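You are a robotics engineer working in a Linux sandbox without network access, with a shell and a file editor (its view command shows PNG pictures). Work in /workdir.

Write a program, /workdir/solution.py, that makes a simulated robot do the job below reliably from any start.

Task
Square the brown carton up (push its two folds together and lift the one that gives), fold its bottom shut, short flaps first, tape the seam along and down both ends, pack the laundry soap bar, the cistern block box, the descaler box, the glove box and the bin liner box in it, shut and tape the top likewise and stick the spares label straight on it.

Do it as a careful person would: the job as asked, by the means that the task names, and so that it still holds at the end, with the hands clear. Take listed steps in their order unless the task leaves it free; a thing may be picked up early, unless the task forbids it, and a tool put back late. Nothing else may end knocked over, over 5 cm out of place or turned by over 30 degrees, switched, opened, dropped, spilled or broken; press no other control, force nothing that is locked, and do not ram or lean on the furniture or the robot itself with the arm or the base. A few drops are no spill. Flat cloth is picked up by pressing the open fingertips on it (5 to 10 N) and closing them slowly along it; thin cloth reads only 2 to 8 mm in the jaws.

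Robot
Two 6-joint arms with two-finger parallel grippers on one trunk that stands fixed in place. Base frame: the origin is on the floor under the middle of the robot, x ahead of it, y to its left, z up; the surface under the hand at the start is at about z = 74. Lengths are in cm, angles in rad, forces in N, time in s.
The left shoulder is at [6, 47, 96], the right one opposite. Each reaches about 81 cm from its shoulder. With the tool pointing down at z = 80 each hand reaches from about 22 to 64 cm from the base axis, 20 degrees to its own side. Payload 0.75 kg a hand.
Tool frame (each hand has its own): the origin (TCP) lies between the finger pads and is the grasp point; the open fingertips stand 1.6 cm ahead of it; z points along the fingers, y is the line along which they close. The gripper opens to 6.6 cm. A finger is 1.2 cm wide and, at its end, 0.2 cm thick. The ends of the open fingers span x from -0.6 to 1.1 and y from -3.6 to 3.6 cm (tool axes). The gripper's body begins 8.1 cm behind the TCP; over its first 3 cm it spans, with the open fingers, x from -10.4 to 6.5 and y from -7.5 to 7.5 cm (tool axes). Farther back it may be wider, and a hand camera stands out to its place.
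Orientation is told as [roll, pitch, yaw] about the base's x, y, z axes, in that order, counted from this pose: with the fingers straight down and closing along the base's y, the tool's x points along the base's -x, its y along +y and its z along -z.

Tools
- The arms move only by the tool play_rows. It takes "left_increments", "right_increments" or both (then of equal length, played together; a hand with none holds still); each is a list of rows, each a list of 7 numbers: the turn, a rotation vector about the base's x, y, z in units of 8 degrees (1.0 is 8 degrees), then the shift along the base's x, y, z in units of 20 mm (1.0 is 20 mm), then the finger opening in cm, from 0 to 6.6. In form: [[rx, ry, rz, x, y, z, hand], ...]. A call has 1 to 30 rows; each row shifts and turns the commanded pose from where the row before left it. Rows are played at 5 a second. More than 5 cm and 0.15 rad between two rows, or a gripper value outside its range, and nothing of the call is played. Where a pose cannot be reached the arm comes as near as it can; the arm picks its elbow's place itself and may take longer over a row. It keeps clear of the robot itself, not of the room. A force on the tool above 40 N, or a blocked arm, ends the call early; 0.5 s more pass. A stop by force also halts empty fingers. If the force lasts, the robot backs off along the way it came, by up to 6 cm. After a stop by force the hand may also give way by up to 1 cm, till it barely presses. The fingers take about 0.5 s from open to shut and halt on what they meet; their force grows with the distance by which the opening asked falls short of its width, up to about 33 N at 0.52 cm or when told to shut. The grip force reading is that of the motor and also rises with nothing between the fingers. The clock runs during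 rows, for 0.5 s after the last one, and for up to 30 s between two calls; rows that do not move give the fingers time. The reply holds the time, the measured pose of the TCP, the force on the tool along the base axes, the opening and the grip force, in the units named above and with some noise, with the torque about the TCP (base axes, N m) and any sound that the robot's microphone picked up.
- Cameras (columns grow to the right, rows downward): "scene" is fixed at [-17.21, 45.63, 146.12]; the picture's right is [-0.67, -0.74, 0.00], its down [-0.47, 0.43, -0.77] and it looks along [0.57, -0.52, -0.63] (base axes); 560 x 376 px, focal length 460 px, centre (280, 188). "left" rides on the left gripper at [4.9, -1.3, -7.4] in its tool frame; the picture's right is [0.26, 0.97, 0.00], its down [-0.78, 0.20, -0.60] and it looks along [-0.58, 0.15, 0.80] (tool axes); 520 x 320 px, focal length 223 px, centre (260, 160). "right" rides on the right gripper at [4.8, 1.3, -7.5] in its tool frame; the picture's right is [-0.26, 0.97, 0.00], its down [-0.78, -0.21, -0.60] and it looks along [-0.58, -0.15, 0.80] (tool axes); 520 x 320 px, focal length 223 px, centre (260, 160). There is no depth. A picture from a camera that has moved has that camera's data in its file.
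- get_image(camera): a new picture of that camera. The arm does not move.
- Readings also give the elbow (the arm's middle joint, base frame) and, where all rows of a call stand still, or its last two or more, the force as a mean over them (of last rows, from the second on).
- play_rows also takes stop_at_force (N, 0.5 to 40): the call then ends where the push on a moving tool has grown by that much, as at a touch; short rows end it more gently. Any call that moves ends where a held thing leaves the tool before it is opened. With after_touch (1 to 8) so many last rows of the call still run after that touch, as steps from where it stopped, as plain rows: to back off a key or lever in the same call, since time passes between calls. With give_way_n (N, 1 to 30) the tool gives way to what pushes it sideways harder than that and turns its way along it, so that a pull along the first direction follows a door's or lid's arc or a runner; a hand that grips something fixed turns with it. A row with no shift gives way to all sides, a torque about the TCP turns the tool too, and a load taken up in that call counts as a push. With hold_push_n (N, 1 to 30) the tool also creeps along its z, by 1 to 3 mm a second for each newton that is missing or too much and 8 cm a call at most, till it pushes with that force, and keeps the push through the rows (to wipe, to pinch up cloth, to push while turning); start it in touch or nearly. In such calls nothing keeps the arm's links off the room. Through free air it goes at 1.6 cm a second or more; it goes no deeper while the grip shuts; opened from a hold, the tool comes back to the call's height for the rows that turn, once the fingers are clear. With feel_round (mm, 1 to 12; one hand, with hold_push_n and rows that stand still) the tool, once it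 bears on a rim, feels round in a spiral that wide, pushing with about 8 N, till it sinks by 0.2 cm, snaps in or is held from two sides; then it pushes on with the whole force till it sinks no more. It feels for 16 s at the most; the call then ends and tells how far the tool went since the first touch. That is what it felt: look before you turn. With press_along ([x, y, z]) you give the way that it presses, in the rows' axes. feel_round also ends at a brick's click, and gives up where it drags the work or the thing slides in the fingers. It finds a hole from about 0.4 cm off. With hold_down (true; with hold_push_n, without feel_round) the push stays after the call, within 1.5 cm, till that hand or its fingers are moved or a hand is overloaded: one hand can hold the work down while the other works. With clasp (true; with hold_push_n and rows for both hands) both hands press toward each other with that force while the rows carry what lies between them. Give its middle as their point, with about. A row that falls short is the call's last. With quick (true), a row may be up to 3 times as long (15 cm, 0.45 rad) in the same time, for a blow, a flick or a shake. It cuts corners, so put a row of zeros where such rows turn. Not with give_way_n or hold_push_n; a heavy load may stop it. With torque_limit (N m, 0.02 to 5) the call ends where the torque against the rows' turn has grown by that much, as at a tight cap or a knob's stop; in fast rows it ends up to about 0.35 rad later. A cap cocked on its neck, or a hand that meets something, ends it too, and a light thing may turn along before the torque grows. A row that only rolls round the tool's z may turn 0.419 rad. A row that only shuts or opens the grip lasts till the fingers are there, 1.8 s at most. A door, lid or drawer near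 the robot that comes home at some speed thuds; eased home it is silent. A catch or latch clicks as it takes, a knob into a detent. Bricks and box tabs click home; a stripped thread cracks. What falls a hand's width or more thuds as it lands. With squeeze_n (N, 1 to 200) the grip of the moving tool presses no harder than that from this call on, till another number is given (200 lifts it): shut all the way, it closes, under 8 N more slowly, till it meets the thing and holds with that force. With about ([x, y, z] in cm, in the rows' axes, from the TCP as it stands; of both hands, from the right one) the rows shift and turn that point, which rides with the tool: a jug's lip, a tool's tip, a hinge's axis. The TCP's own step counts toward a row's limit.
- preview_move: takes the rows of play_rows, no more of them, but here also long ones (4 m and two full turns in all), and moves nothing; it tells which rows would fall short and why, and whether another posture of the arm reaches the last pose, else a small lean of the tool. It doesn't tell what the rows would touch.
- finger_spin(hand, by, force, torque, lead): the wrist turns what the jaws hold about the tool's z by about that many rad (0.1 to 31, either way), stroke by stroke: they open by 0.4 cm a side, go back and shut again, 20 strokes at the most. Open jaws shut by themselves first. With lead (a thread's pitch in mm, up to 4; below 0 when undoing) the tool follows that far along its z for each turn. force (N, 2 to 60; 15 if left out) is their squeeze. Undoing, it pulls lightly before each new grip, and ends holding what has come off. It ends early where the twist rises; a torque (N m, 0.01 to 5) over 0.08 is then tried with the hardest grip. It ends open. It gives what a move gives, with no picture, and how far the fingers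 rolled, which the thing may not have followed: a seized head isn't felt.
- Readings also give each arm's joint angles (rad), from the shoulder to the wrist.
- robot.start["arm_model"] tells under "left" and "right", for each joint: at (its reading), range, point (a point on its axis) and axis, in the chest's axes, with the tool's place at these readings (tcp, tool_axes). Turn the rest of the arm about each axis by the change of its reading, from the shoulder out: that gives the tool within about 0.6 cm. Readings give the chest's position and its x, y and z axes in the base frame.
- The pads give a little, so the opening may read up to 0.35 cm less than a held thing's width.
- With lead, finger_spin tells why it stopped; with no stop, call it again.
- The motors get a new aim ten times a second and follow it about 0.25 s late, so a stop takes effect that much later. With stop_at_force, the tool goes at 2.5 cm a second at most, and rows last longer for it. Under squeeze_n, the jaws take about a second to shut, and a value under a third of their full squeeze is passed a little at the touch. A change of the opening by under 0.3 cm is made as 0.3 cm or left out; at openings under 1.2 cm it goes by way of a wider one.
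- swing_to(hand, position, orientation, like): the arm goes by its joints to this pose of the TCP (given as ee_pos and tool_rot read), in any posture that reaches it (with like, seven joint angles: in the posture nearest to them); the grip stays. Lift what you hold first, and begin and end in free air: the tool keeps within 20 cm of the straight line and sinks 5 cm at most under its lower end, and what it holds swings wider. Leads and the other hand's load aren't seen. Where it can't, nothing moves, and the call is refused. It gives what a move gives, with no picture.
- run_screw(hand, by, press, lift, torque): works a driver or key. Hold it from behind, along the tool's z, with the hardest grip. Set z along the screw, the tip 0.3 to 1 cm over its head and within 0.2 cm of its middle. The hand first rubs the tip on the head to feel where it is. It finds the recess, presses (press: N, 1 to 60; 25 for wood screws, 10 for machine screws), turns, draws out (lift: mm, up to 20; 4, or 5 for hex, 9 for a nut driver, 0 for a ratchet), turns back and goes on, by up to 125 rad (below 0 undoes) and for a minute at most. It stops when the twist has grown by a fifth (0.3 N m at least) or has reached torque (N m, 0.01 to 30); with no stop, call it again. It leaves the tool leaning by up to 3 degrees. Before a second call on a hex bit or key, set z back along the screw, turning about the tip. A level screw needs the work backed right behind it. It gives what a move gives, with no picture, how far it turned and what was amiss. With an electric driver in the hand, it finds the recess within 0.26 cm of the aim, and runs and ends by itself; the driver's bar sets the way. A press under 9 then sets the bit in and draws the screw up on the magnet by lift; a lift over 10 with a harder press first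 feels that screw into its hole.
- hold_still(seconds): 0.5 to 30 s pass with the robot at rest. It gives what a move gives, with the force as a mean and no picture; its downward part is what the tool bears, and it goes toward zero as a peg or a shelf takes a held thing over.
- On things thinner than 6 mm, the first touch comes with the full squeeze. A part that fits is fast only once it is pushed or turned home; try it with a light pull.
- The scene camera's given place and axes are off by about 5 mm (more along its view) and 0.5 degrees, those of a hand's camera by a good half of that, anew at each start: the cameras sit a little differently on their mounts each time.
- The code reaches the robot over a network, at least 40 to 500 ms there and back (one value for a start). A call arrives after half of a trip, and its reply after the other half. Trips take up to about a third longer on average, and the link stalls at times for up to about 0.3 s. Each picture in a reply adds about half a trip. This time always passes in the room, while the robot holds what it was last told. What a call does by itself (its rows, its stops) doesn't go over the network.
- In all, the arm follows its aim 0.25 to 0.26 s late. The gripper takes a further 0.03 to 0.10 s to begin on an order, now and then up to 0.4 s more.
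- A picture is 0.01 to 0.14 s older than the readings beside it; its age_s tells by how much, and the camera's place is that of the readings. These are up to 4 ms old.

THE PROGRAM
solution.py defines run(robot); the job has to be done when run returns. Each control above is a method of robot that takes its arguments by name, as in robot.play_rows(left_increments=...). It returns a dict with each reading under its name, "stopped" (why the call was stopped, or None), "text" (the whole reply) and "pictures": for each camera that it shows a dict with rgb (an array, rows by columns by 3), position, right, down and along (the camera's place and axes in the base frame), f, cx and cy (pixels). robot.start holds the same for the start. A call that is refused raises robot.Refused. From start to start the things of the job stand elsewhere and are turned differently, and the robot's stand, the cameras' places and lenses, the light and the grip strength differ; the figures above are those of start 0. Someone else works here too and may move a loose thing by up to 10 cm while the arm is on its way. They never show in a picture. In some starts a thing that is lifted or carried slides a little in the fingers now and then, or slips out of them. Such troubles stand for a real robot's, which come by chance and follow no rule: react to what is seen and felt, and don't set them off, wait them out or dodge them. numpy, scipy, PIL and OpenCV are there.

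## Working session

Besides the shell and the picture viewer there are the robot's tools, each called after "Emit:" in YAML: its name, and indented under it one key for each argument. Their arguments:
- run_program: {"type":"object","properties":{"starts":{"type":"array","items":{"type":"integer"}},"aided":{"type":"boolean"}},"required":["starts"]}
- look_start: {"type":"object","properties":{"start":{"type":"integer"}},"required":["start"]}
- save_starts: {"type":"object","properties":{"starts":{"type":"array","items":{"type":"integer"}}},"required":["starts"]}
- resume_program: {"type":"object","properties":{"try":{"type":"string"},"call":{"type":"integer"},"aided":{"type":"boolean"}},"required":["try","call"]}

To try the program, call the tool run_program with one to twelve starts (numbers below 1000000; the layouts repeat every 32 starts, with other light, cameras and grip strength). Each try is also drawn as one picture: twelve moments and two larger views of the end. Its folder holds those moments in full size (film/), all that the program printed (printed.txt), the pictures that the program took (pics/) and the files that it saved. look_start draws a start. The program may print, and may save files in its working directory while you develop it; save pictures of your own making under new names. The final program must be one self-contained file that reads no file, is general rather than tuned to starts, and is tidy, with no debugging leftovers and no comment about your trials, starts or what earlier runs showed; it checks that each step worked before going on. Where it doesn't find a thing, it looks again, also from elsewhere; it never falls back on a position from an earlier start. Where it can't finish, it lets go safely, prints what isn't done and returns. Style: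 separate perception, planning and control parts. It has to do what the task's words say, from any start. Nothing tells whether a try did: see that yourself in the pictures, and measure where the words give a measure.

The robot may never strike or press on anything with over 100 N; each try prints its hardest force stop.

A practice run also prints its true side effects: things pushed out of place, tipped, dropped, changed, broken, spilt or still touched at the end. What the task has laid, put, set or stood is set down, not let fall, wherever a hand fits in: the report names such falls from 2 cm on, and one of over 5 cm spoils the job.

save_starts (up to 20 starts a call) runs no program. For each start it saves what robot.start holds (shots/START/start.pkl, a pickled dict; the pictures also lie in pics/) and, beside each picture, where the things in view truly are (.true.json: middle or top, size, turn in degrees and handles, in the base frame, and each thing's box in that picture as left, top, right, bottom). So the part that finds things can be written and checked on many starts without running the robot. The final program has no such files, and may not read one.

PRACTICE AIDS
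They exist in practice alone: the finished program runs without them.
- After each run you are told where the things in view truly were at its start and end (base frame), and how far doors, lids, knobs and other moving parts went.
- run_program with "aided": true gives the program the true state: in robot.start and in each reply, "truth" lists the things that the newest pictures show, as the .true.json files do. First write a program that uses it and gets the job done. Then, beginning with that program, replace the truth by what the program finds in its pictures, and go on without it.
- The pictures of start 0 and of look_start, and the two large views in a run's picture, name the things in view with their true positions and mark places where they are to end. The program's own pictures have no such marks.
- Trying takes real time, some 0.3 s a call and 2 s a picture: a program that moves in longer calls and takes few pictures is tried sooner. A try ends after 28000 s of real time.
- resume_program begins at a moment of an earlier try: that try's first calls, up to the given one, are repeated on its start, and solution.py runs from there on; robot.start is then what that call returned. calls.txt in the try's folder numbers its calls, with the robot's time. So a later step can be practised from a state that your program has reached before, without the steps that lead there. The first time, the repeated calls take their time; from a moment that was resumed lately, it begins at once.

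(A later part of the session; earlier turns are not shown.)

```bash
cd /workdir; ls -la . src dev; wc -l src/*; cat src/a_geometry.py
```

```text
.:
total 100
drwxr-xr-x  9 agent agent  4096 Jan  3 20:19 .
drwxr-xr-x 22 root  root   4096 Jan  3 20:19 ..
drwxr-xr-x  2 agent agent  4096 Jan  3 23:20 dev
drwxr-xr-x  2 agent agent  4096 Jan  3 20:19 pics
drwxr-xr-x 99 agent agent  4096 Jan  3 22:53 runs
drwxr-xr-x 34 agent agent  4096 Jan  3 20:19 shots
-rw-r--r--  1 agent agent 64838 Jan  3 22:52 solution.py
drwxr-xr-x  2 agent agent  4096 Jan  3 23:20 src
drwxr-xr-x  3 agent agent  4096 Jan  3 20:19 start0
drwxr-xr-x  2 agent agent  4096 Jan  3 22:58 v

dev:
total 104
drwxr-xr-x 2 agent agent  4096 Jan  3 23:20 .
drwxr-xr-x 9 agent agent  4096 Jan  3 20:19 ..
-rw-r--r-- 1 agent agent  6363 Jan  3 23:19 S.py
-rw-r--r-- 1 agent agent  1144 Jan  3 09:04 armfit.py
-rwxr-xr-x 1 agent agent   635 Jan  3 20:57 b
-rw-r--r-- 1 agent agent  1093 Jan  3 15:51 batest.py
-rw-r--r-- 1 agent agent  1910 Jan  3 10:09 calfit.py
-rw-r--r-- 1 agent agent  1778 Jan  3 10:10 calfit2.py
-rw-r--r-- 1 agent agent  1420 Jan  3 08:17 camerr.py
-rw-r--r-- 1 agent agent   970 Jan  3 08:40 clear.py
-rwxr-xr-x 1 agent agent  1685 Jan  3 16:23 dry
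-rw-r--r-- 1 agent agent   192 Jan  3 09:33 ed.py
-rwxr-xr-x 1 agent agent   227 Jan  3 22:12 l
-rw-r--r-- 1 agent agent 15181 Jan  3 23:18 lay.pkl
-rw-r--r-- 1 agent agent  1610 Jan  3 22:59 lens.py
-rw-r--r-- 1 agent agent  1320 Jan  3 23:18 mklay.py
-rw-r--r-- 1 agent agent   733 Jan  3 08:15 mont.py
-rw-r--r-- 1 agent agent  2363 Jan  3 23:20 plantest.py
-rw-r--r-- 1 agent agent   805 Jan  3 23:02 ptest.py
-rw-r--r-- 1 agent agent   795 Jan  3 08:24 rect.py
-rwxr-xr-x 1 agent agent  1230 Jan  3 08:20 v
-rwxr-xr-x 1 agent agent  1045 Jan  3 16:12 z

src:
total 144
drwxr-xr-x 2 agent agent  4096 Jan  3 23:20 .
drwxr-xr-x 9 agent agent  4096 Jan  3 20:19 ..
-rw-r--r-- 1 agent agent  9105 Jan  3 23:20 a_geometry.py
-rw-r--r-- 1 agent agent 10282 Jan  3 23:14 b_perception.py
-rw-r--r-- 1 agent agent 12538 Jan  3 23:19 b_things.py
-rw-r--r-- 1 agent agent  5721 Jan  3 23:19 c_travel.py
-rw-r--r-- 1 agent agent 19141 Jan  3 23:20 d_plan.py
-rw-r--r-- 1 agent agent  4302 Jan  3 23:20 d_site.py
-rw-r--r-- 1 agent agent  6536 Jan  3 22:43 dev.py
-rw-r--r-- 1 agent agent   187 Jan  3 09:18 devend.py
-rw-r--r-- 1 agent agent  9127 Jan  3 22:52 e_control.py
-rw-r--r-- 1 agent agent   651 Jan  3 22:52 exp.py
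-rw-r--r-- 1 agent agent  9740 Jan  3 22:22 f_job.py
-rw-r--r-- 1 agent agent 13004 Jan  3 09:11 lib0.py
-rw-r--r-- 1 agent agent  2341 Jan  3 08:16 x0.py
   268 src/a_geometry.py
   196 src/b_perception.py
   250 src/b_things.py
   124 src/c_travel.py
   376 src/d_plan.py
    88 src/d_site.py
   105 src/dev.py
     6 src/devend.py
   195 src/e_control.py
    13 src/exp.py
   204 src/f_job.py
   221 src/lib0.py
    48 src/x0.py
  2094 total
"""Erect a flat carton, tape its bottom, pack it, tape its top and label it.

Parts, in order: geometry, arm model, perception, planning, control, the job.
Lengths are in cm, angles in degrees unless they are joint angles.
"""
from collections import namedtuple
from functools import partial
from itertools import product

import cv2
import numpy as np
from scipy import ndimage, optimize, sparse
from scipy.sparse import csgraph
from scipy.spatial import KDTree
from scipy.spatial.distance import cdist
from scipy.spatial.transform import Rotation

# ======================================================================
# Geometry
# ======================================================================

X, Y, Z = np.eye(3)
DOWN = np.diag([-1.0, 1.0, -1.0])
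HANDS = ("left", "right")
SIDE = {"left": Y, "right": -Y}
OTHER = {"left": "right", "right": "left"}
OPEN = 6.6
TIP = 1.6

Pose = namedtuple("Pose", "p R grip push", defaults=[np.zeros(3)])


class Failure(Exception):
    """A step of the job could not be done."""


class Setback(Failure):
    """A step did not work, but may if it is tried again."""


def vec(*values):
    return np.array(values, float)


def unit(v):
    return np.asarray(v, float) / np.linalg.norm(v)


def sind(a):
    return np.sin(np.radians(a))


def cosd(a):
    return np.cos(np.radians(a))


def heading(v):
    return np.degrees(np.arctan2(v[1], v[0]))


def wrap(angle, period=360.0):
    return (angle + period / 2) % period - period / 2


def from_rotvec(w):
    return cv2.Rodrigues(np.asarray(w, float))[0]


def to_rotvec(R):
    return Rotation.from_matrix(R).as_rotvec()


def rot(axis, angle):
    return from_rotvec(unit(axis) * np.radians(angle))


def tool_axes(z, x):
    """Tool orientation with the fingers along z and the camera's side toward x."""
    z = unit(z)
    x = unit(x - z * (x @ z))
    return np.column_stack([x, np.cross(z, x), z])


def shifted(pose, by, grip=None):
    return Pose(pose.p + by, pose.R, pose.grip if grip is None else grip)


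def line(a, b, step=1.5, turn=0.08):
    """Poses from a (left out) to b."""
    w = to_rotvec(b.R @ a.R.T)
    n = int(np.ceil(max(np.linalg.norm(b.p - a.p) / step, np.linalg.norm(w) / turn,
                        np.linalg.norm(b.push - a.push) / 4, 1e-6)))
    return [Pose(a.p + (b.p - a.p) * t, from_rotvec(w * t) @ a.R, b.grip, a.push + (b.push - a.push) * t)
            for t in np.arange(1, n + 1) / n]


def descent(pose, height):
    return [shifted(pose, height * Z)] + line(shifted(pose, height * Z), pose)


def sweep(pose_at, keys, step=1.0, turn=0.08):
    """Poses of pose_at(*key) as its arguments run evenly through the keys."""
    path = [pose_at(*keys[0])]
    for a, b in zip(keys, keys[1:]):
        a, b = vec(*a), vec(*b)
        middle, end = pose_at(*(a + b) / 2), pose_at(*b)
        n = len(line(path[-1], middle, step, turn)) + len(line(middle, end, step, turn))
        path += [pose_at(*(a + (b - a) * t)) for t in np.arange(1, n + 1) / n]
    return path


def sweep_both(pose_at, keys, step=1.0, turn=0.08):
    """The same for both hands, in step; pose_at takes the hand first."""
    keys = np.array(keys, float)
    even = [keys[0]]
    for a, b in zip(keys, keys[1:]):
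        n = max(len(sweep(partial(pose_at, hand), (a, b), step, turn)) for hand in HANDS)
        even += list(np.linspace(a, b, n)[1:])
    return {hand: [pose_at(hand, *key) for key in even] for hand in HANDS}


def gauss_newton(residuals, values, step=1e-3):
    """One step toward the least sum of squares."""
    now = residuals(values)
    slopes = np.column_stack([(residuals(values + d) - now) / step for d in np.eye(len(values)) * step])
    return values - np.linalg.lstsq(slopes, now, rcond=None)[0]


class Frame:
    """A place and three axes."""

    def __init__(self, p, R):
        self.p, self.R = np.asarray(p, float), np.asarray(R, float)

    @property
    def yaw(self):
        return heading(self.R[:, 0])

    def out(self, points):
        return np.asarray(points, float) @ self.R.T + self.p

    def into(self, points):
        return (np.asarray(points, float) - self.p) @ self.R

    def frame(self, local):
        return Frame(self.out(local.p), self.R @ local.R)

    def block(self, local):
        return Block(self.out(local.p), self.R @ local.R, local.size)

    def pose(self, local):
        return Pose(self.out(local.p), self.R @ local.R, local.grip, self.R @ local.push)


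def upright(x, y, z, yaw):
    return Frame((x, y, z), rot(Z, yaw))


class Block(Frame):
    """A box, given by its middle, axes and size."""

    def __init__(self, p, R, size):
        super().__init__(p, R)
        self.size = np.asarray(size, float)

    def distance(self, points):
        d = np.abs(self.into(points)) - self.size / 2
        return np.linalg.norm(np.maximum(d, 0), axis=-1) + np.minimum(d.max(axis=-1), 0)

    def surface(self, spacing=2.5):
        ticks = [np.linspace(-1, 1, int(np.ceil(s / spacing)) + 1) for s in self.size]
        grid = np.stack(np.meshgrid(*ticks), -1).reshape(-1, 3)
        return self.out(grid[np.abs(grid).max(1) == 1] * self.size / 2)


def span(low, high):
    """The upright block between two corners."""
    low, high = vec(*low), vec(*high)
    return Block((low + high) / 2, np.eye(3), high - low)


# ======================================================================
# Arm model
# ======================================================================

UPPER_ARM, FOREARM, HAND_LENGTH, ELBOW_OFFSET = 30.58, 30.0, 20.0, 0.196
REACH = 59.4
JOINT_LOW = vec(-3.0, -1.75, 0.1, -2.92, -1.74, -2.92)
JOINT_HIGH = vec(3.0, 1.18, 3.0, 2.92, 2.11, 2.92)
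FRICTION_LAG = np.radians([0.17, 0.56, 0.45, 0.2, 0.22, 0.18])
GRAVITY_SAG = np.radians([0.0, 0.92, 0.8, 1.0, 1.05, 0.0]) / 50
STIFFNESS = 100 * vec(43, 265, 227, 78, 37, 10.4)
FLANGE = np.array([[0.0, 0, 1], [0, 1, 0], [-1, 0, 0]])

GRIPPER_BODY = np.vstack([span(low, high).surface() for low, high in (
    ((-2.5, -7.5, -9.9), (2.5, 7.5, -7.4)),
    ((4.5, -2.5, -8.8), (6.5, 2.5, -6.6)),
    ((-11.5, -2.3, -14.2), (-6.5, 2.3, -10.1)),
    ((-3.5, -3.5, -22.4), (3.5, 3.5, -9.9)))])
FINGER = np.array([(s * w, y, TIP - d) for s in (-1, 1) for d, w, t in (
    (0, 0.5, 0.2), (1.5, 1.0, 0.9), (3, 1.5, 1.6), (5, 2.1, 2.5), (7, 2.5, 2.5)) for y in (0, t)])


def gripper_points(grip):
    finger = FINGER + Y * grip / 2
    return np.vstack([finger, finger * (1, -1, 1), GRIPPER_BODY])


def shoulder(hand):
    return vec(6, 0, 96) + 47 * SIDE[hand]


def forward(hand, q):
    """TCP, tool axes, and each joint's point and axis."""
    sign = -SIDE[hand][1]
    waist = from_rotvec(Z * sign * q[0])
    fore = waist @ from_rotvec(Y * (q[1] + q[2] - np.pi / 2))
    rolled = fore @ from_rotvec(X * sign * q[3])
    R = rolled @ from_rotvec(Y * q[4]) @ from_rotvec(X * sign * q[5]) @ FLANGE
    base = shoulder(hand)
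    elbow = base + waist @ from_rotvec(Y * (q[1] + ELBOW_OFFSET)) @ Z * UPPER_ARM
    wrist = elbow + fore[:, 0] * FOREARM
    points = np.array([base, base, elbow, wrist, wrist, wrist])
    axes = np.array([sign * Z, waist[:, 1], waist[:, 1], sign * fore[:, 0], rolled[:, 1], sign * R[:, 2]])
    return wrist + HAND_LENGTH * R[:, 2], R, points, axes


def postures(hand, pose):
    """All joint angles that reach the pose."""
    sign = -SIDE[hand][1]
    w = pose.p - HAND_LENGTH * pose.R[:, 2] - shoulder(hand)
    dist = np.linalg.norm(w)
    if not 12 < dist < REACH:
        return []
    waist, rise = np.arctan2(w[1], w[0]), np.arcsin(w[2] / dist)
    at_shoulder = np.arccos((UPPER_ARM ** 2 + dist ** 2 - FOREARM ** 2) / (2 * UPPER_ARM * dist))
    pitch = np.arccos((FOREARM ** 2 + dist ** 2 - UPPER_ARM ** 2) / (2 * FOREARM * dist)) - rise
    lift = np.pi / 2 - rise - at_shoulder - ELBOW_OFFSET
    W = (from_rotvec(Z * waist) @ from_rotvec(Y * pitch)).T @ pose.R @ FLANGE.T
    found = [vec(sign * waist, lift, pitch + np.pi / 2 - lift,
                 sign * np.arctan2(f * W[1, 0], -f * W[2, 0]),
                 f * np.arccos(np.clip(W[0, 0], -1, 1)),
                 sign * np.arctan2(f * W[0, 1], f * W[0, 2])) for f in (1, -1)]
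    return [q for q in found if (q > JOINT_LOW).all() and (q < JOINT_HIGH).all()]


def track(hand, path, q):
    """Joint angles along a path that begins near q; None if the arm cannot follow it."""
    joints = []
    for pose in path:
        near = [n for n in postures(hand, pose) if np.abs(n - q).max() < 0.7]
        if not near:
            return None
        q = near[0]
        joints.append(q)
    return joints


def entries(hand, path):
    """The postures at the path's first pose from which all of it can be followed."""
    return [q for q in postures(hand, path[0]) if track(hand, path, q)]


def ease(hand, path):
    """How far (rad) the best way of following a path stays from the joints' ends and from a straight wrist."""
    runs = [np.array(run) for q in postures(hand, path[0]) if (run := track(hand, path, q))]
    return max((min((run - JOINT_LOW).min(), (JOINT_HIGH - run).min(), np.abs(run[:, 4]).min()) for run in runs),
               default=-1.0)
```

```bash
cd /workdir; cat src/b_perception.py
```

```text
# ======================================================================
# Perception: cameras
# ======================================================================

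Colour = namedtuple("Colour", "hue spread saturation")
AGAINST = 0.8


class View(Frame):
    """A picture, with its camera's place and axes (right, down, along)."""

    def __init__(self, name, picture, q):
        axes = np.column_stack([picture["right"], picture["down"], picture["along"]])
        super().__init__(picture["position"], Rotation.from_matrix(axes).as_matrix())
        self.name, self.q, self.given = name, q, Frame(self.p, self.R)
        self.rgb, self.f = np.asarray(picture["rgb"], np.uint8), picture["f"]
        self.centre = vec(picture["cx"], picture["cy"]) - 0.5
        self.hsv, self.known = None, {}

    def project(self, points):
        local = self.into(points)
        return local[..., :2] / np.maximum(local[..., 2:], 0.1) * self.f + self.centre

    def rays(self, pixels):
        flat = (np.asarray(pixels, float) - self.centre) / self.f
        return np.concatenate([flat, np.ones_like(flat[..., :1])], -1) @ self.R.T

    def sample(self, image, points):
        """An image's values at a grid of points; zero outside the picture."""
        pixels = np.where(self.into(points)[..., 2:] > 2, self.project(points), -9).astype(np.float32)
        return cv2.remap(image, pixels, None, cv2.INTER_LINEAR)

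    def balance(self, white):
        self.hsv = cv2.cvtColor((cv2.GaussianBlur(self.rgb, (0, 0), 0.8) / white).astype(np.float32), cv2.COLOR_RGB2HSV)
        return self

    def evidence(self, colour):
        """For each pixel: 1 if it has the colour, 0 if the black robot may hide it, else below 0."""
        if colour not in self.known:
            hue, saturation, light = cv2.split(self.hsv)
            has = (np.abs(wrap(hue - colour.hue)) <= colour.spread) & (saturation >= colour.saturation)
            dark = (light < 0.55) & (saturation * light < 0.12)
            has = cv2.morphologyEx(np.uint8(has & ~dark), cv2.MORPH_CLOSE, np.ones((7, 7)))
            self.known[colour] = cv2.GaussianBlur(np.float32(np.where(has, 1, -AGAINST * ~dark)), (0, 0), 1.5)
        return self.known[colour]

    def ahead(self, points):
        """The corners of that part of a convex solid which is ahead of the camera."""
        depth = self.into(points)[:, 2:] - 1.5
        front = depth[:, 0] > 0
        cuts = [points[front] + (p - points[front]) * depth[front] / (depth[front] - d)
                for p, d in zip(points[~front], depth[~front])]
        return np.vstack([points[front], *cuts])

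    def covered(self, colour, outlines):
        """The evidence in the pixels that convex outlines cover."""
        hulls = [self.project(points) for points in map(self.ahead, outlines) if len(points)]
        if not hulls:
            return np.zeros(0)
        corners = np.vstack(hulls)
        low, high = (np.clip(ends, 0, self.rgb.shape[1::-1]).astype(int) for ends in (corners.min(0), corners.max(0) + 2))
        if (low >= high).any():
            return np.zeros(0)
        canvas = np.zeros((high - low)[::-1], np.uint8)
        for hull in hulls:
            cv2.fillConvexPoly(canvas, cv2.convexHull(np.int32(16 * (hull - low))), 1, shift=4)
        return self.evidence(colour)[low[1]:high[1], low[0]:high[0]][canvas.view(bool)]


class Calibration:
    """How the arms and cameras differ from their readings.

    For each camera: the shift and turn of its mount; for those on an arm also the
    shift of the arm's foot and the offsets of its joints.
    """

    SPREAD = np.array([
        *[[0.2, 0.2, 0.4] + [0.004] * 3 + [0.4, 0.4, 0.08] + [0.015, 0.005, 0.008, 0.05, 0.025, 0.045]] * 2,
        [0.4, 0.4, 0.7] + [0.007] * 3 + [0.0] * 9])

    def __init__(self, values=None):
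        table = np.zeros(self.SPREAD.shape)
        if values is not None:
            table[self.SPREAD > 0] = values * self.SPREAD[self.SPREAD > 0]
        rows = dict(zip((*HANDS, "scene"), table))
        self.mount = {name: Frame(row[:3], from_rotvec(row[3:6])) for name, row in rows.items()}
        self.foot = {hand: rows[hand][6:9] for hand in HANDS}
        self.offset = {hand: rows[hand][9:] for hand in HANDS}

    def on_arm(self, hand, q, frame):
        """Where a frame that rides on the tool truly is, at these joint readings."""
        read, true = Frame(*forward(hand, q)[:2]), Frame(*forward(hand, q + self.offset[hand])[:2])
        return Frame(true.out(read.into(frame.p)) + self.foot[hand], true.R @ read.R.T @ frame.R)

    def camera(self, view):
        frame = self.on_arm(view.name, view.q, view.given) if view.name in HANDS else view.given
        return Frame(frame.out(self.mount[view.name].p), frame.R @ self.mount[view.name].R)

    def correct(self, view):
        frame = self.camera(view)
        view.p, view.R = frame.p, frame.R
        return view


def finger_mask(views):
    """The part of a hand camera's pictures that stays dark whatever it looks at."""
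    brightest = np.percentile([cv2.blur(view.rgb.max(2), (3, 3)) for view in views], 90, axis=0)
    return ndimage.binary_dilation(brightest < 0.5 * np.percentile(brightest, 75), iterations=4)


def features(view, hidden):
    gray = cv2.resize(cv2.cvtColor(view.rgb, cv2.COLOR_RGB2GRAY), None, fx=2, fy=2, interpolation=cv2.INTER_CUBIC)
    free = None if hidden is None else np.kron(~hidden, np.ones((2, 2))).astype(np.uint8)
    keys, words = cv2.SIFT_create(1500, contrastThreshold=0.025, enable_precise_upscale=True).detectAndCompute(gray, free)
    if not keys:
        return np.zeros((0, 2)), np.zeros((0, 128))
    return (np.array([k.pt for k in keys]) - 0.5) / 2, np.sqrt(words / words.sum(1, keepdims=True))


def match(a, b, found_a, found_b, slack):
    """Pairs of features that look alike and whose rays nearly meet ahead of both cameras."""
    ra, rb = (r / np.linalg.norm(r, axis=1, keepdims=True) for r in (a.rays(found_a[0]), b.rays(found_b[0])))
    if min(len(ra), len(rb)) < 2:
        return []
    base = unit(b.p - a.p)
    na, nb = np.cross(base, ra), np.cross(base, rb)
    scale = np.hypot(np.linalg.norm(na, axis=1)[:, None], np.linalg.norm(nb, axis=1))
    meets = (np.abs(na @ rb.T) < slack * scale) & (na @ nb.T > 0) & ((ra @ base)[:, None] - rb @ base > -slack)
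    unlike = np.sqrt(np.maximum(2 - 2 * found_a[1] @ found_b[1].T, 0))
    unlike[~meets] = 0.62
    best, second = unlike.argmin(1), np.partition(unlike, 1, axis=1)[:, 1]
    return [(i, j) for i, j in enumerate(best)
            if unlike[i, j] < min(0.45, 0.8 * second[i]) and unlike[:, j].argmin() == i]


class Tracks:
    """Spots that are seen in several views."""

    def __init__(self, views, found, slack, chained):
        self.views = views
        pixels = np.vstack([f[0] for f in found])
        owner = np.concatenate([np.full(len(f[0]), k) for k, f in enumerate(found)])
        first = np.searchsorted(owner, range(len(views)))
        pairs = np.array([(first[a] + i, first[b] + j) for a in range(len(views)) for b in range(a)
                          if np.linalg.norm(views[a].p - views[b].p) > 2
                          for i, j in match(views[a], views[b], found[a], found[b], slack)], int).reshape(-1, 2)
        members, self.track = pairs.ravel(), np.arange(pairs.size) // 2
        if chained:
            links = sparse.coo_matrix((np.ones(len(pairs)), pairs.T), shape=(len(owner),) * 2)
            members = np.unique(pairs)
            self.track = np.unique(csgraph.connected_components(links)[1][members], return_inverse=True)[1]
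        self.owner, self.pixels = owner[members], pixels[members]
        self.focal = np.array([view.f for view in views])[self.owner]
        self.flat = (self.pixels - np.array([view.centre for view in views])[self.owner]) / self.focal[:, None]
        self.range = np.full(len(members), 40.0)
        self.sum = sparse.csr_matrix((np.ones(len(members)), (self.track, np.arange(len(members)))))

    def errors(self, cameras):
        """By how many pixels each sighting misses the place where its track's rays meet."""
        p, R = np.array([c.p for c in cameras])[self.owner], np.array([c.R for c in cameras])[self.owner]
        normals = R[:, :, :2] - R[:, :, 2:] * self.flat[:, None, :]
        weighted = normals @ normals.transpose(0, 2, 1) / self.range[:, None, None] ** 2
        left = (self.sum @ weighted.reshape(-1, 9)).reshape(-1, 3, 3) + 1e-12 * np.eye(3)
        self.points = np.linalg.solve(left, (self.sum @ np.einsum("nij,nj->ni", weighted, p))[..., None])[..., 0]
        local = np.einsum("ni,nij->nj", self.points[self.track] - p, R)
        self.depth = np.maximum(local[:, 2], 5.0)
        return (local[:, :2] / self.depth[:, None] - self.flat) * self.focal[:, None]

    def misses(self, cameras):
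        """For each sighting, the error of its whole track; endless for spots too near or too far."""
        self.errors(cameras)
        self.range = self.depth
        squares = (self.errors(cameras) ** 2).sum(1) + 1e9 * ((self.depth < 12) | (self.depth > 400))
        return np.sqrt(self.sum @ squares / (np.bincount(self.track) - 1))[self.track]


def calibrate(views, hidden):
    """The calibration under which the views agree best, and how many sightings each camera has in it."""
    found = [features(view, hidden.get(view.name)) for view in views]
    values = np.zeros(np.count_nonzero(Calibration.SPREAD))

    def cameras(v):
        calibration = Calibration(v)
        return [calibration.camera(view) for view in views]

    for slack, chained, tolerances in ((0.11, False, (16, 10, 6, 4, 2.5, 1.5)), (0.012, False, (1.5, 1)),
                                       (0.005, True, (1.5, 1, 1, 0.8, 0.8))):
        tracks = Tracks([Calibration(values).correct(view) for view in views], found, slack, chained)
        for tolerance in tolerances:
            miss = tracks.misses(cameras(values))
            scale = (1 / (1 + (miss / tolerance) ** 2) / tolerance)[:, None]
            values = gauss_newton(lambda v: np.r_[(tracks.errors(cameras(v)) * scale).ravel(), v], values)
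    good = np.array([view.name for view in views])[tracks.owner[miss < 1]]
    return Calibration(values), {hand: np.sum(good == hand) for hand in HANDS}, tracks, miss
```

```bash
cd /workdir; cat src/b_things.py
```

```text
# ======================================================================
# Perception: things, found by laying their coloured shapes over the pictures
# ======================================================================

TABLE = 74.0
PLATFORM = span((-30, -65, 76.8), (17.7, 65, 83))
CARD, TAPE, RED = Colour(34, 11, 0.2), Colour(32, 14, 0.5), Colour(2, 12, 0.25)
TEAL, COLOURED, LIT, BLACK = Colour(190, 16, 0.15), Colour(0, 180, 0.13), Colour(0, 180, 0), Colour(0, -1, 0)

Item = namedtuple("Item", "size hand colour")
ITEMS = {"laundry soap bar": Item((9.5, 5.2, 3.4), "left", Colour(54, 11, 0.25)),
         "cistern block box": Item((9.8, 5.0, 3.0), "left", Colour(220, 16, 0.22)),
         "descaler box": Item((8.2, 4.4, 3.6), "left", Colour(145, 25, 0.17)),
         "glove box": Item((10.5, 5.0, 3.8), "right", Colour(332, 18, 0.15)),
         "bin liner box": Item((11.0, 4.4, 4.0), "right", Colour(268, 22, 0.15))}
FLAT, CARTON, GUN, LABEL, FEEDER, LEAFLET = "flat carton", "carton", "tape gun", "label", "label feeder", "leaflet"
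HALF_LENGTH, HALF_WIDTH, WALL, FLAP = 12.2, 8.7, 10.6, 8.3
FLAT_SIZE = vec(40.7, 27.7, 1.0)
LABEL_LENGTH, LABEL_WIDTH, FEEDER_HEIGHT = 11.4, 7.6, 7.5


def corners(low, high):
    return np.array(list(product(*zip(low, high))), float)


def grid(frame, xs, ys):
    return frame.out(np.stack(np.meshgrid(xs, ys, [0.0], indexing="ij"), -1)[:, :, 0])


def table_colour(views):
    """What the grey table looks like to one camera."""
    points = grid(upright(0, 0, TABLE, 0), np.arange(24, 56), np.arange(-64, 56))
    seen = np.vstack([view.sample(view.rgb, points).reshape(-1, 3) for view in views])
    seen = seen[seen.min(1) > 0]
    return np.median(seen[seen[:, 2] >= 0.8 * np.percentile(seen[:, 2], 92)], axis=0)


class Fit:
    """A shape laid over some views. shape(eye, *values) gives, by colour, the convex outlines seen from the eye."""

    def __init__(self, shape, views, values):
        self.shape, self.views, self.values = shape, views, vec(*values)
        self.pixels = np.concatenate([view.covered(*part) for view in views for part in shape(view.p, *values).items()])
        self.score = self.pixels.sum()

    @property
    def support(self):
        """The share of the shape's visible pixels that have its colour; low if hardly any are visible."""
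        return np.count_nonzero(self.pixels > 0.2) / (np.count_nonzero(np.abs(self.pixels) > 0.2) + 60)

    def refined(self, steps, fineness=0.05):
        steps = vec(*steps)
        found = optimize.minimize(lambda u: -Fit(self.shape, self.views, self.values + u * steps).score, 0 * steps,
                                  method="Nelder-Mead", options={"initial_simplex": np.eye(len(steps) + 1, len(steps)),
                                                                 "xatol": fineness, "fatol": np.inf})
        return Fit(self.shape, self.views, self.values + found.x * steps)


def best_fit(shape, views, guesses, steps, keep=4):
    def score(fit):
        return fit.score
    rough = sorted((Fit(shape, views, guess) for guess in guesses), key=score)[-keep:]
    return max((fit.refined(steps, 0.15) for fit in rough), key=score).refined(-0.5 * vec(*steps))


def steepness(view, points):
    return (view.p - points)[..., 2] / np.linalg.norm(view.p - points, axis=-1)


def survey_map(views, colour, height):
    """A grid at some height over the table, and each view's vote for a colour at its points."""
    points = grid(upright(0, 0, TABLE + height, 0), np.arange(12, 84, 0.5), np.arange(-84, 72, 0.5))
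    return points, np.array([view.sample(view.evidence(colour), points) * steepness(view, points) ** 3 for view in views])


def patch(views, colour, height, width):
    """Where the views agree on a patch of some colour and width at some height over the table."""
    points, votes = survey_map(views, colour, height)
    share = np.maximum(votes, 0).sum(0) / (np.abs(votes).sum(0) + 0.5)
    middle, around = (ndimage.gaussian_filter(share, size * width, mode="constant") for size in (0.6, 2.4))
    return points.reshape(-1, 3)[np.argmax(middle - 2 * around)]


def from_above(views, place):
    """The views that look down on a place most steeply."""
    least = 0.7 * max(steepness(view, place) for view in views)
    return [view for view in views if steepness(view, place) > least]


def item_shape(item, eye, x, y, yaw):
    """A small box is coloured but for a band along its top and one of its ends."""
    half, frame = vec(*item.size) / 2, upright(x, y, TABLE + item.size[2] / 2, yaw)
    faces = [(Z, (-1, -0.45, 1), (1, 1, 1)), (X, (1, -1, -1), (1, 1, 1)),
             (Y, (-1, 1, -1), (1, 1, 1)), (-Y, (-1, -1, -1), (1, -1, 1))]
    return {item.colour: [frame.out(half * corners(low, high)) for normal, low, high in faces
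                          if frame.into(eye) / half @ normal > 1]}


def find_item(name, views):
    item = ITEMS[name]
    place = patch(views, item.colour, item.size[2], 5)
    guesses = [(*upright(*place, yaw).out(-0.5 * Y)[:2], yaw) for yaw in range(0, 360, 30)]
    fit = best_fit(partial(item_shape, item), from_above(views, place), guesses, (1, 1, 8), 8)
    x, y, yaw = fit.values
    return Block((x, y, TABLE + item.size[2] / 2), rot(Z, yaw), item.size) if fit.support > 0.5 else None


def find_flat(views):
    """The flat carton's frame on the table. Its x points from the fold with the short wall on top to the other one."""
    outline = corners(FLAT_SIZE * (-0.5, -0.5, 0), FLAT_SIZE * (0.5, 0.5, 0.9))
    place = patch(views, CARD, 1, 25)
    views, guesses = from_above(views, place), [(*place[:2], yaw) for yaw in range(0, 180, 15)]
    fit = best_fit(lambda eye, x, y, yaw: {CARD: [upright(x, y, TABLE, yaw).out(outline)]}, views, guesses, (1, 1, 3), 2)
    x, y, yaw = fit.values

    def slits(frame):
        """How much darker than its surroundings the card is where the slits between the flaps would be."""
        points = grid(frame, np.arange(-6.5, -0.4, 0.1), np.r_[-12:-6, 7:13]) + 1.3 * Z
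        lines = np.hstack([view.sample(view.hsv[..., 2], points)[:, view.sample(view.evidence(CARD), points[::60]).min(0) > 0]
                           for view in views])
        return np.sum(1 - lines.min(0) / np.median(lines, axis=0)) / (lines.shape[1] + 1)
    return max((upright(x, y, TABLE, yaw + turn) for turn in (0, 180)), key=slits) if fit.support > 0.85 else None


# The gun's frame: origin where the handle begins, x toward the roller, y toward the roll, z up as it lies.
GUN_HEIGHT, HUB = 2.9, vec(5.7, 2.7, 2.5)
CIRCLE = np.array([(cosd(a), sind(a), 0) for a in range(0, 360, 20)])
HANDLE = corners((-13.1, -1.05, -1.2), (-0.1, 1.05, 1.2))


def gun_shape(eye, gun):
    return {RED: [gun.out(HANDLE), gun.out(HUB + 3.6 * CIRCLE)]}


def find_gun(views):
    def lying(x, y, yaw):
        return upright(x, y, TABLE + GUN_HEIGHT, yaw)
    place = patch(views, RED, GUN_HEIGHT + HUB[2], 7)
    fit = best_fit(lambda eye, *values: gun_shape(eye, lying(*values)), from_above(views, place),
                   [(*upright(*place, yaw).out(-HUB)[:2], yaw) for yaw in range(0, 360, 8)], (0.8, 0.8, 4))
    return lying(*fit.values) if fit.support > 0.75 else None


def label_shape(label, ground):
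    """The label, whose x points to its teal end, and a margin of what it lies on."""
    end, side = LABEL_LENGTH / 2, LABEL_WIDTH / 2
    parts = {TEAL: [((end - 2.3, -side, 0), (end, side, 0))], LIT: [((-2, -side, 0), (end, side, 0))],
             ground: [((-2, way * side, 0), (end, way * (side + 1.6), 0)) for way in (1, -1)]
             + [((end, -side, 0), (end + 2, side, 0))]}
    return {colour: [label.out(corners(*ends)) for ends in outlines] for colour, outlines in parts.items()}


def find_label(views, height=FEEDER_HEIGHT, ground=BLACK):
    def lying(x, y, yaw):
        return upright(*vec(x, y, TABLE + height) - rot(Z, yaw) @ X * (LABEL_LENGTH / 2 - 1.15), yaw)
    place = patch(views, TEAL, height, 3)
    views, guesses = from_above(views, place), [(*place[:2], yaw) for yaw in range(-72, 73, 12)]
    label = lying(*best_fit(lambda eye, *values: label_shape(lying(*values), ground), views, guesses, (0.8, 0.8, 4)).values)
    band = Fit(lambda eye: {TEAL: label_shape(label, ground)[TEAL]}, views, ())
    return label if band.support > 0.3 else None


def find_leaflet(spots):
    """The leaning sheet on which most of the spots beyond the things lie, as a thick block."""
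    spots = spots[span((50, -70, TABLE + 3), (98, 40, TABLE + 30)).distance(spots) < 0]

    def on_sheet(R):
        depths = spots @ R[:, 0]
        counts, edges = np.histogram(depths, np.arange(-60, 120, 0.5))
        return spots[np.abs(depths - edges[np.convolve(counts, (1, 1)).argmax()]) < 0.5] @ R
    R = max((rot(Z, yaw) @ rot(Y, lean) for yaw in range(-40, 41) for lean in range(20, 41, 2)), key=lambda R: len(on_sheet(R)))
    if len(on_sheet(R)) < 40:
        return None
    low, high = np.percentile(on_sheet(R), (1.5, 98.5), axis=0) + ((0, -7, -6), (10, 3, 1))
    return Block(R @ (low + high) / 2, R, high - low)


def find_table(views):
    """The outline of the grey table top."""
    points, votes = survey_map(views, COLOURED, 0)
    parts = ndimage.label(ndimage.binary_opening(votes.sum(0) < -0.4 * np.abs(votes).sum(0) - 0.05, iterations=3))[0]
    top = (parts == np.bincount(parts[parts > 0]).argmax()) | (np.abs(points[..., :2] - (40, 0)) < (19, 40)).all(-1)
    return cv2.convexHull(np.float32(points[top][:, :2]))


class Carton(Frame):
    """The erected carton: the middle of its walls, with x along the long ones and z toward the flaps to be worked on.

    `flaps` are the angles by which the near, far, right and left one are folded in;
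    `skirt` is how far open flaps stand out at the other end.
    """

    def __init__(self, p, R, skirt, flaps=(0, 0, 0, 0), shear=0.0):
        super().__init__(p, R)
        self.skirt, self.flaps, self.shear = skirt, vec(*flaps), shear
        self.rim, self.across = Frame(self.out(WALL / 2 * Z), R), rot(Z, shear) @ Y

    def outlines(self):
        along, across = (HALF_LENGTH + 0.15) * X, (HALF_WIDTH + 0.15) * self.across
        parts = [corners((-1, -1, -WALL - self.skirt), (1, 1, 0.2)) @ (along, across, Z)]
        for middle, half, angle in zip((-along, along, -across, across), (across, across, along, along), self.flaps):
            flap = (FLAP + 0.2) * (Z * cosd(angle) - unit(middle) * sind(angle))
            parts.append(corners((1, -0.97, 0), (1, 0.97, 1)) @ (middle, half, flap))
        return [self.rim.out(part) for part in parts]

    @property
    def bulk(self):
        points = self.into(np.vstack(self.outlines()))
        return self.block(span(points.min(0), points.max(0)))


def find_carton(guess, views):
    def at(x, y, yaw, shear, *flaps):
        return Carton(guess.p + (x, y, 0), rot(Z, yaw) @ guess.R, guess.skirt, flaps or guess.flaps, shear)

    def shape(eye, *values):
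        return {CARD: at(*values).outlines()}
    guesses = [(x, y, 0, guess.shear) for x, y in product((-8, 0, 8), repeat=2)]
    fit = Fit(shape, views, (*best_fit(shape, views, guesses, (2, 2, 5, 5), 2).values, *guess.flaps))
    for way in (1, -0.6, 0.4):
        fit = fit.refined(way * vec(0.5, 0.5, 2, 3, 8, 8, 8, 8), 0.1)
    return at(*fit.values) if fit.support > 0.8 else None


class World:
    """What is known of the table: its outline, and a frame for each thing that stands on it."""

    BULK = {GUN: [span((-13.3, -1.1, -1.2), (0, 1.1, 1.2)), span((0, -2.7, -2.9), (11.1, 8.1, 2.9)),
                  span((11, -4.5, -2.9), (17.4, 0, 2.9))],
            FEEDER: [span((-3.4, -6, -FEEDER_HEIGHT), (8.4, 6, 0))],
            LABEL: [span((-LABEL_LENGTH / 2, -LABEL_WIDTH / 2, -0.3), (0, LABEL_WIDTH / 2, 0.1))],
            FLAT: [span(FLAT_SIZE * (-0.5, -0.5, 0), FLAT_SIZE * (0.5, 0.5, 1.3))]}

    def __init__(self):
        self.outline = None
        self.things = {"unseen things": span((15, -80, 60), (90, 80, 84)), "unseen leaflet": span((60, -55, 60), (90, 12, 102))}

    def bulk(self, name, frame=None):
        frame = frame or self.things[name]
        if name in self.BULK:
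            return [frame.block(part) for part in self.BULK[name]]
        return [frame.bulk if name == CARTON else frame]

    def obstacles(self, ignore=()):
        return [PLATFORM] + [block for name in self.things if name not in ignore for block in self.bulk(name)]

    def on_table(self, points, margin):
        return all(cv2.pointPolygonTest(self.outline, (x, y), True) > margin for x, y, _ in points)
```

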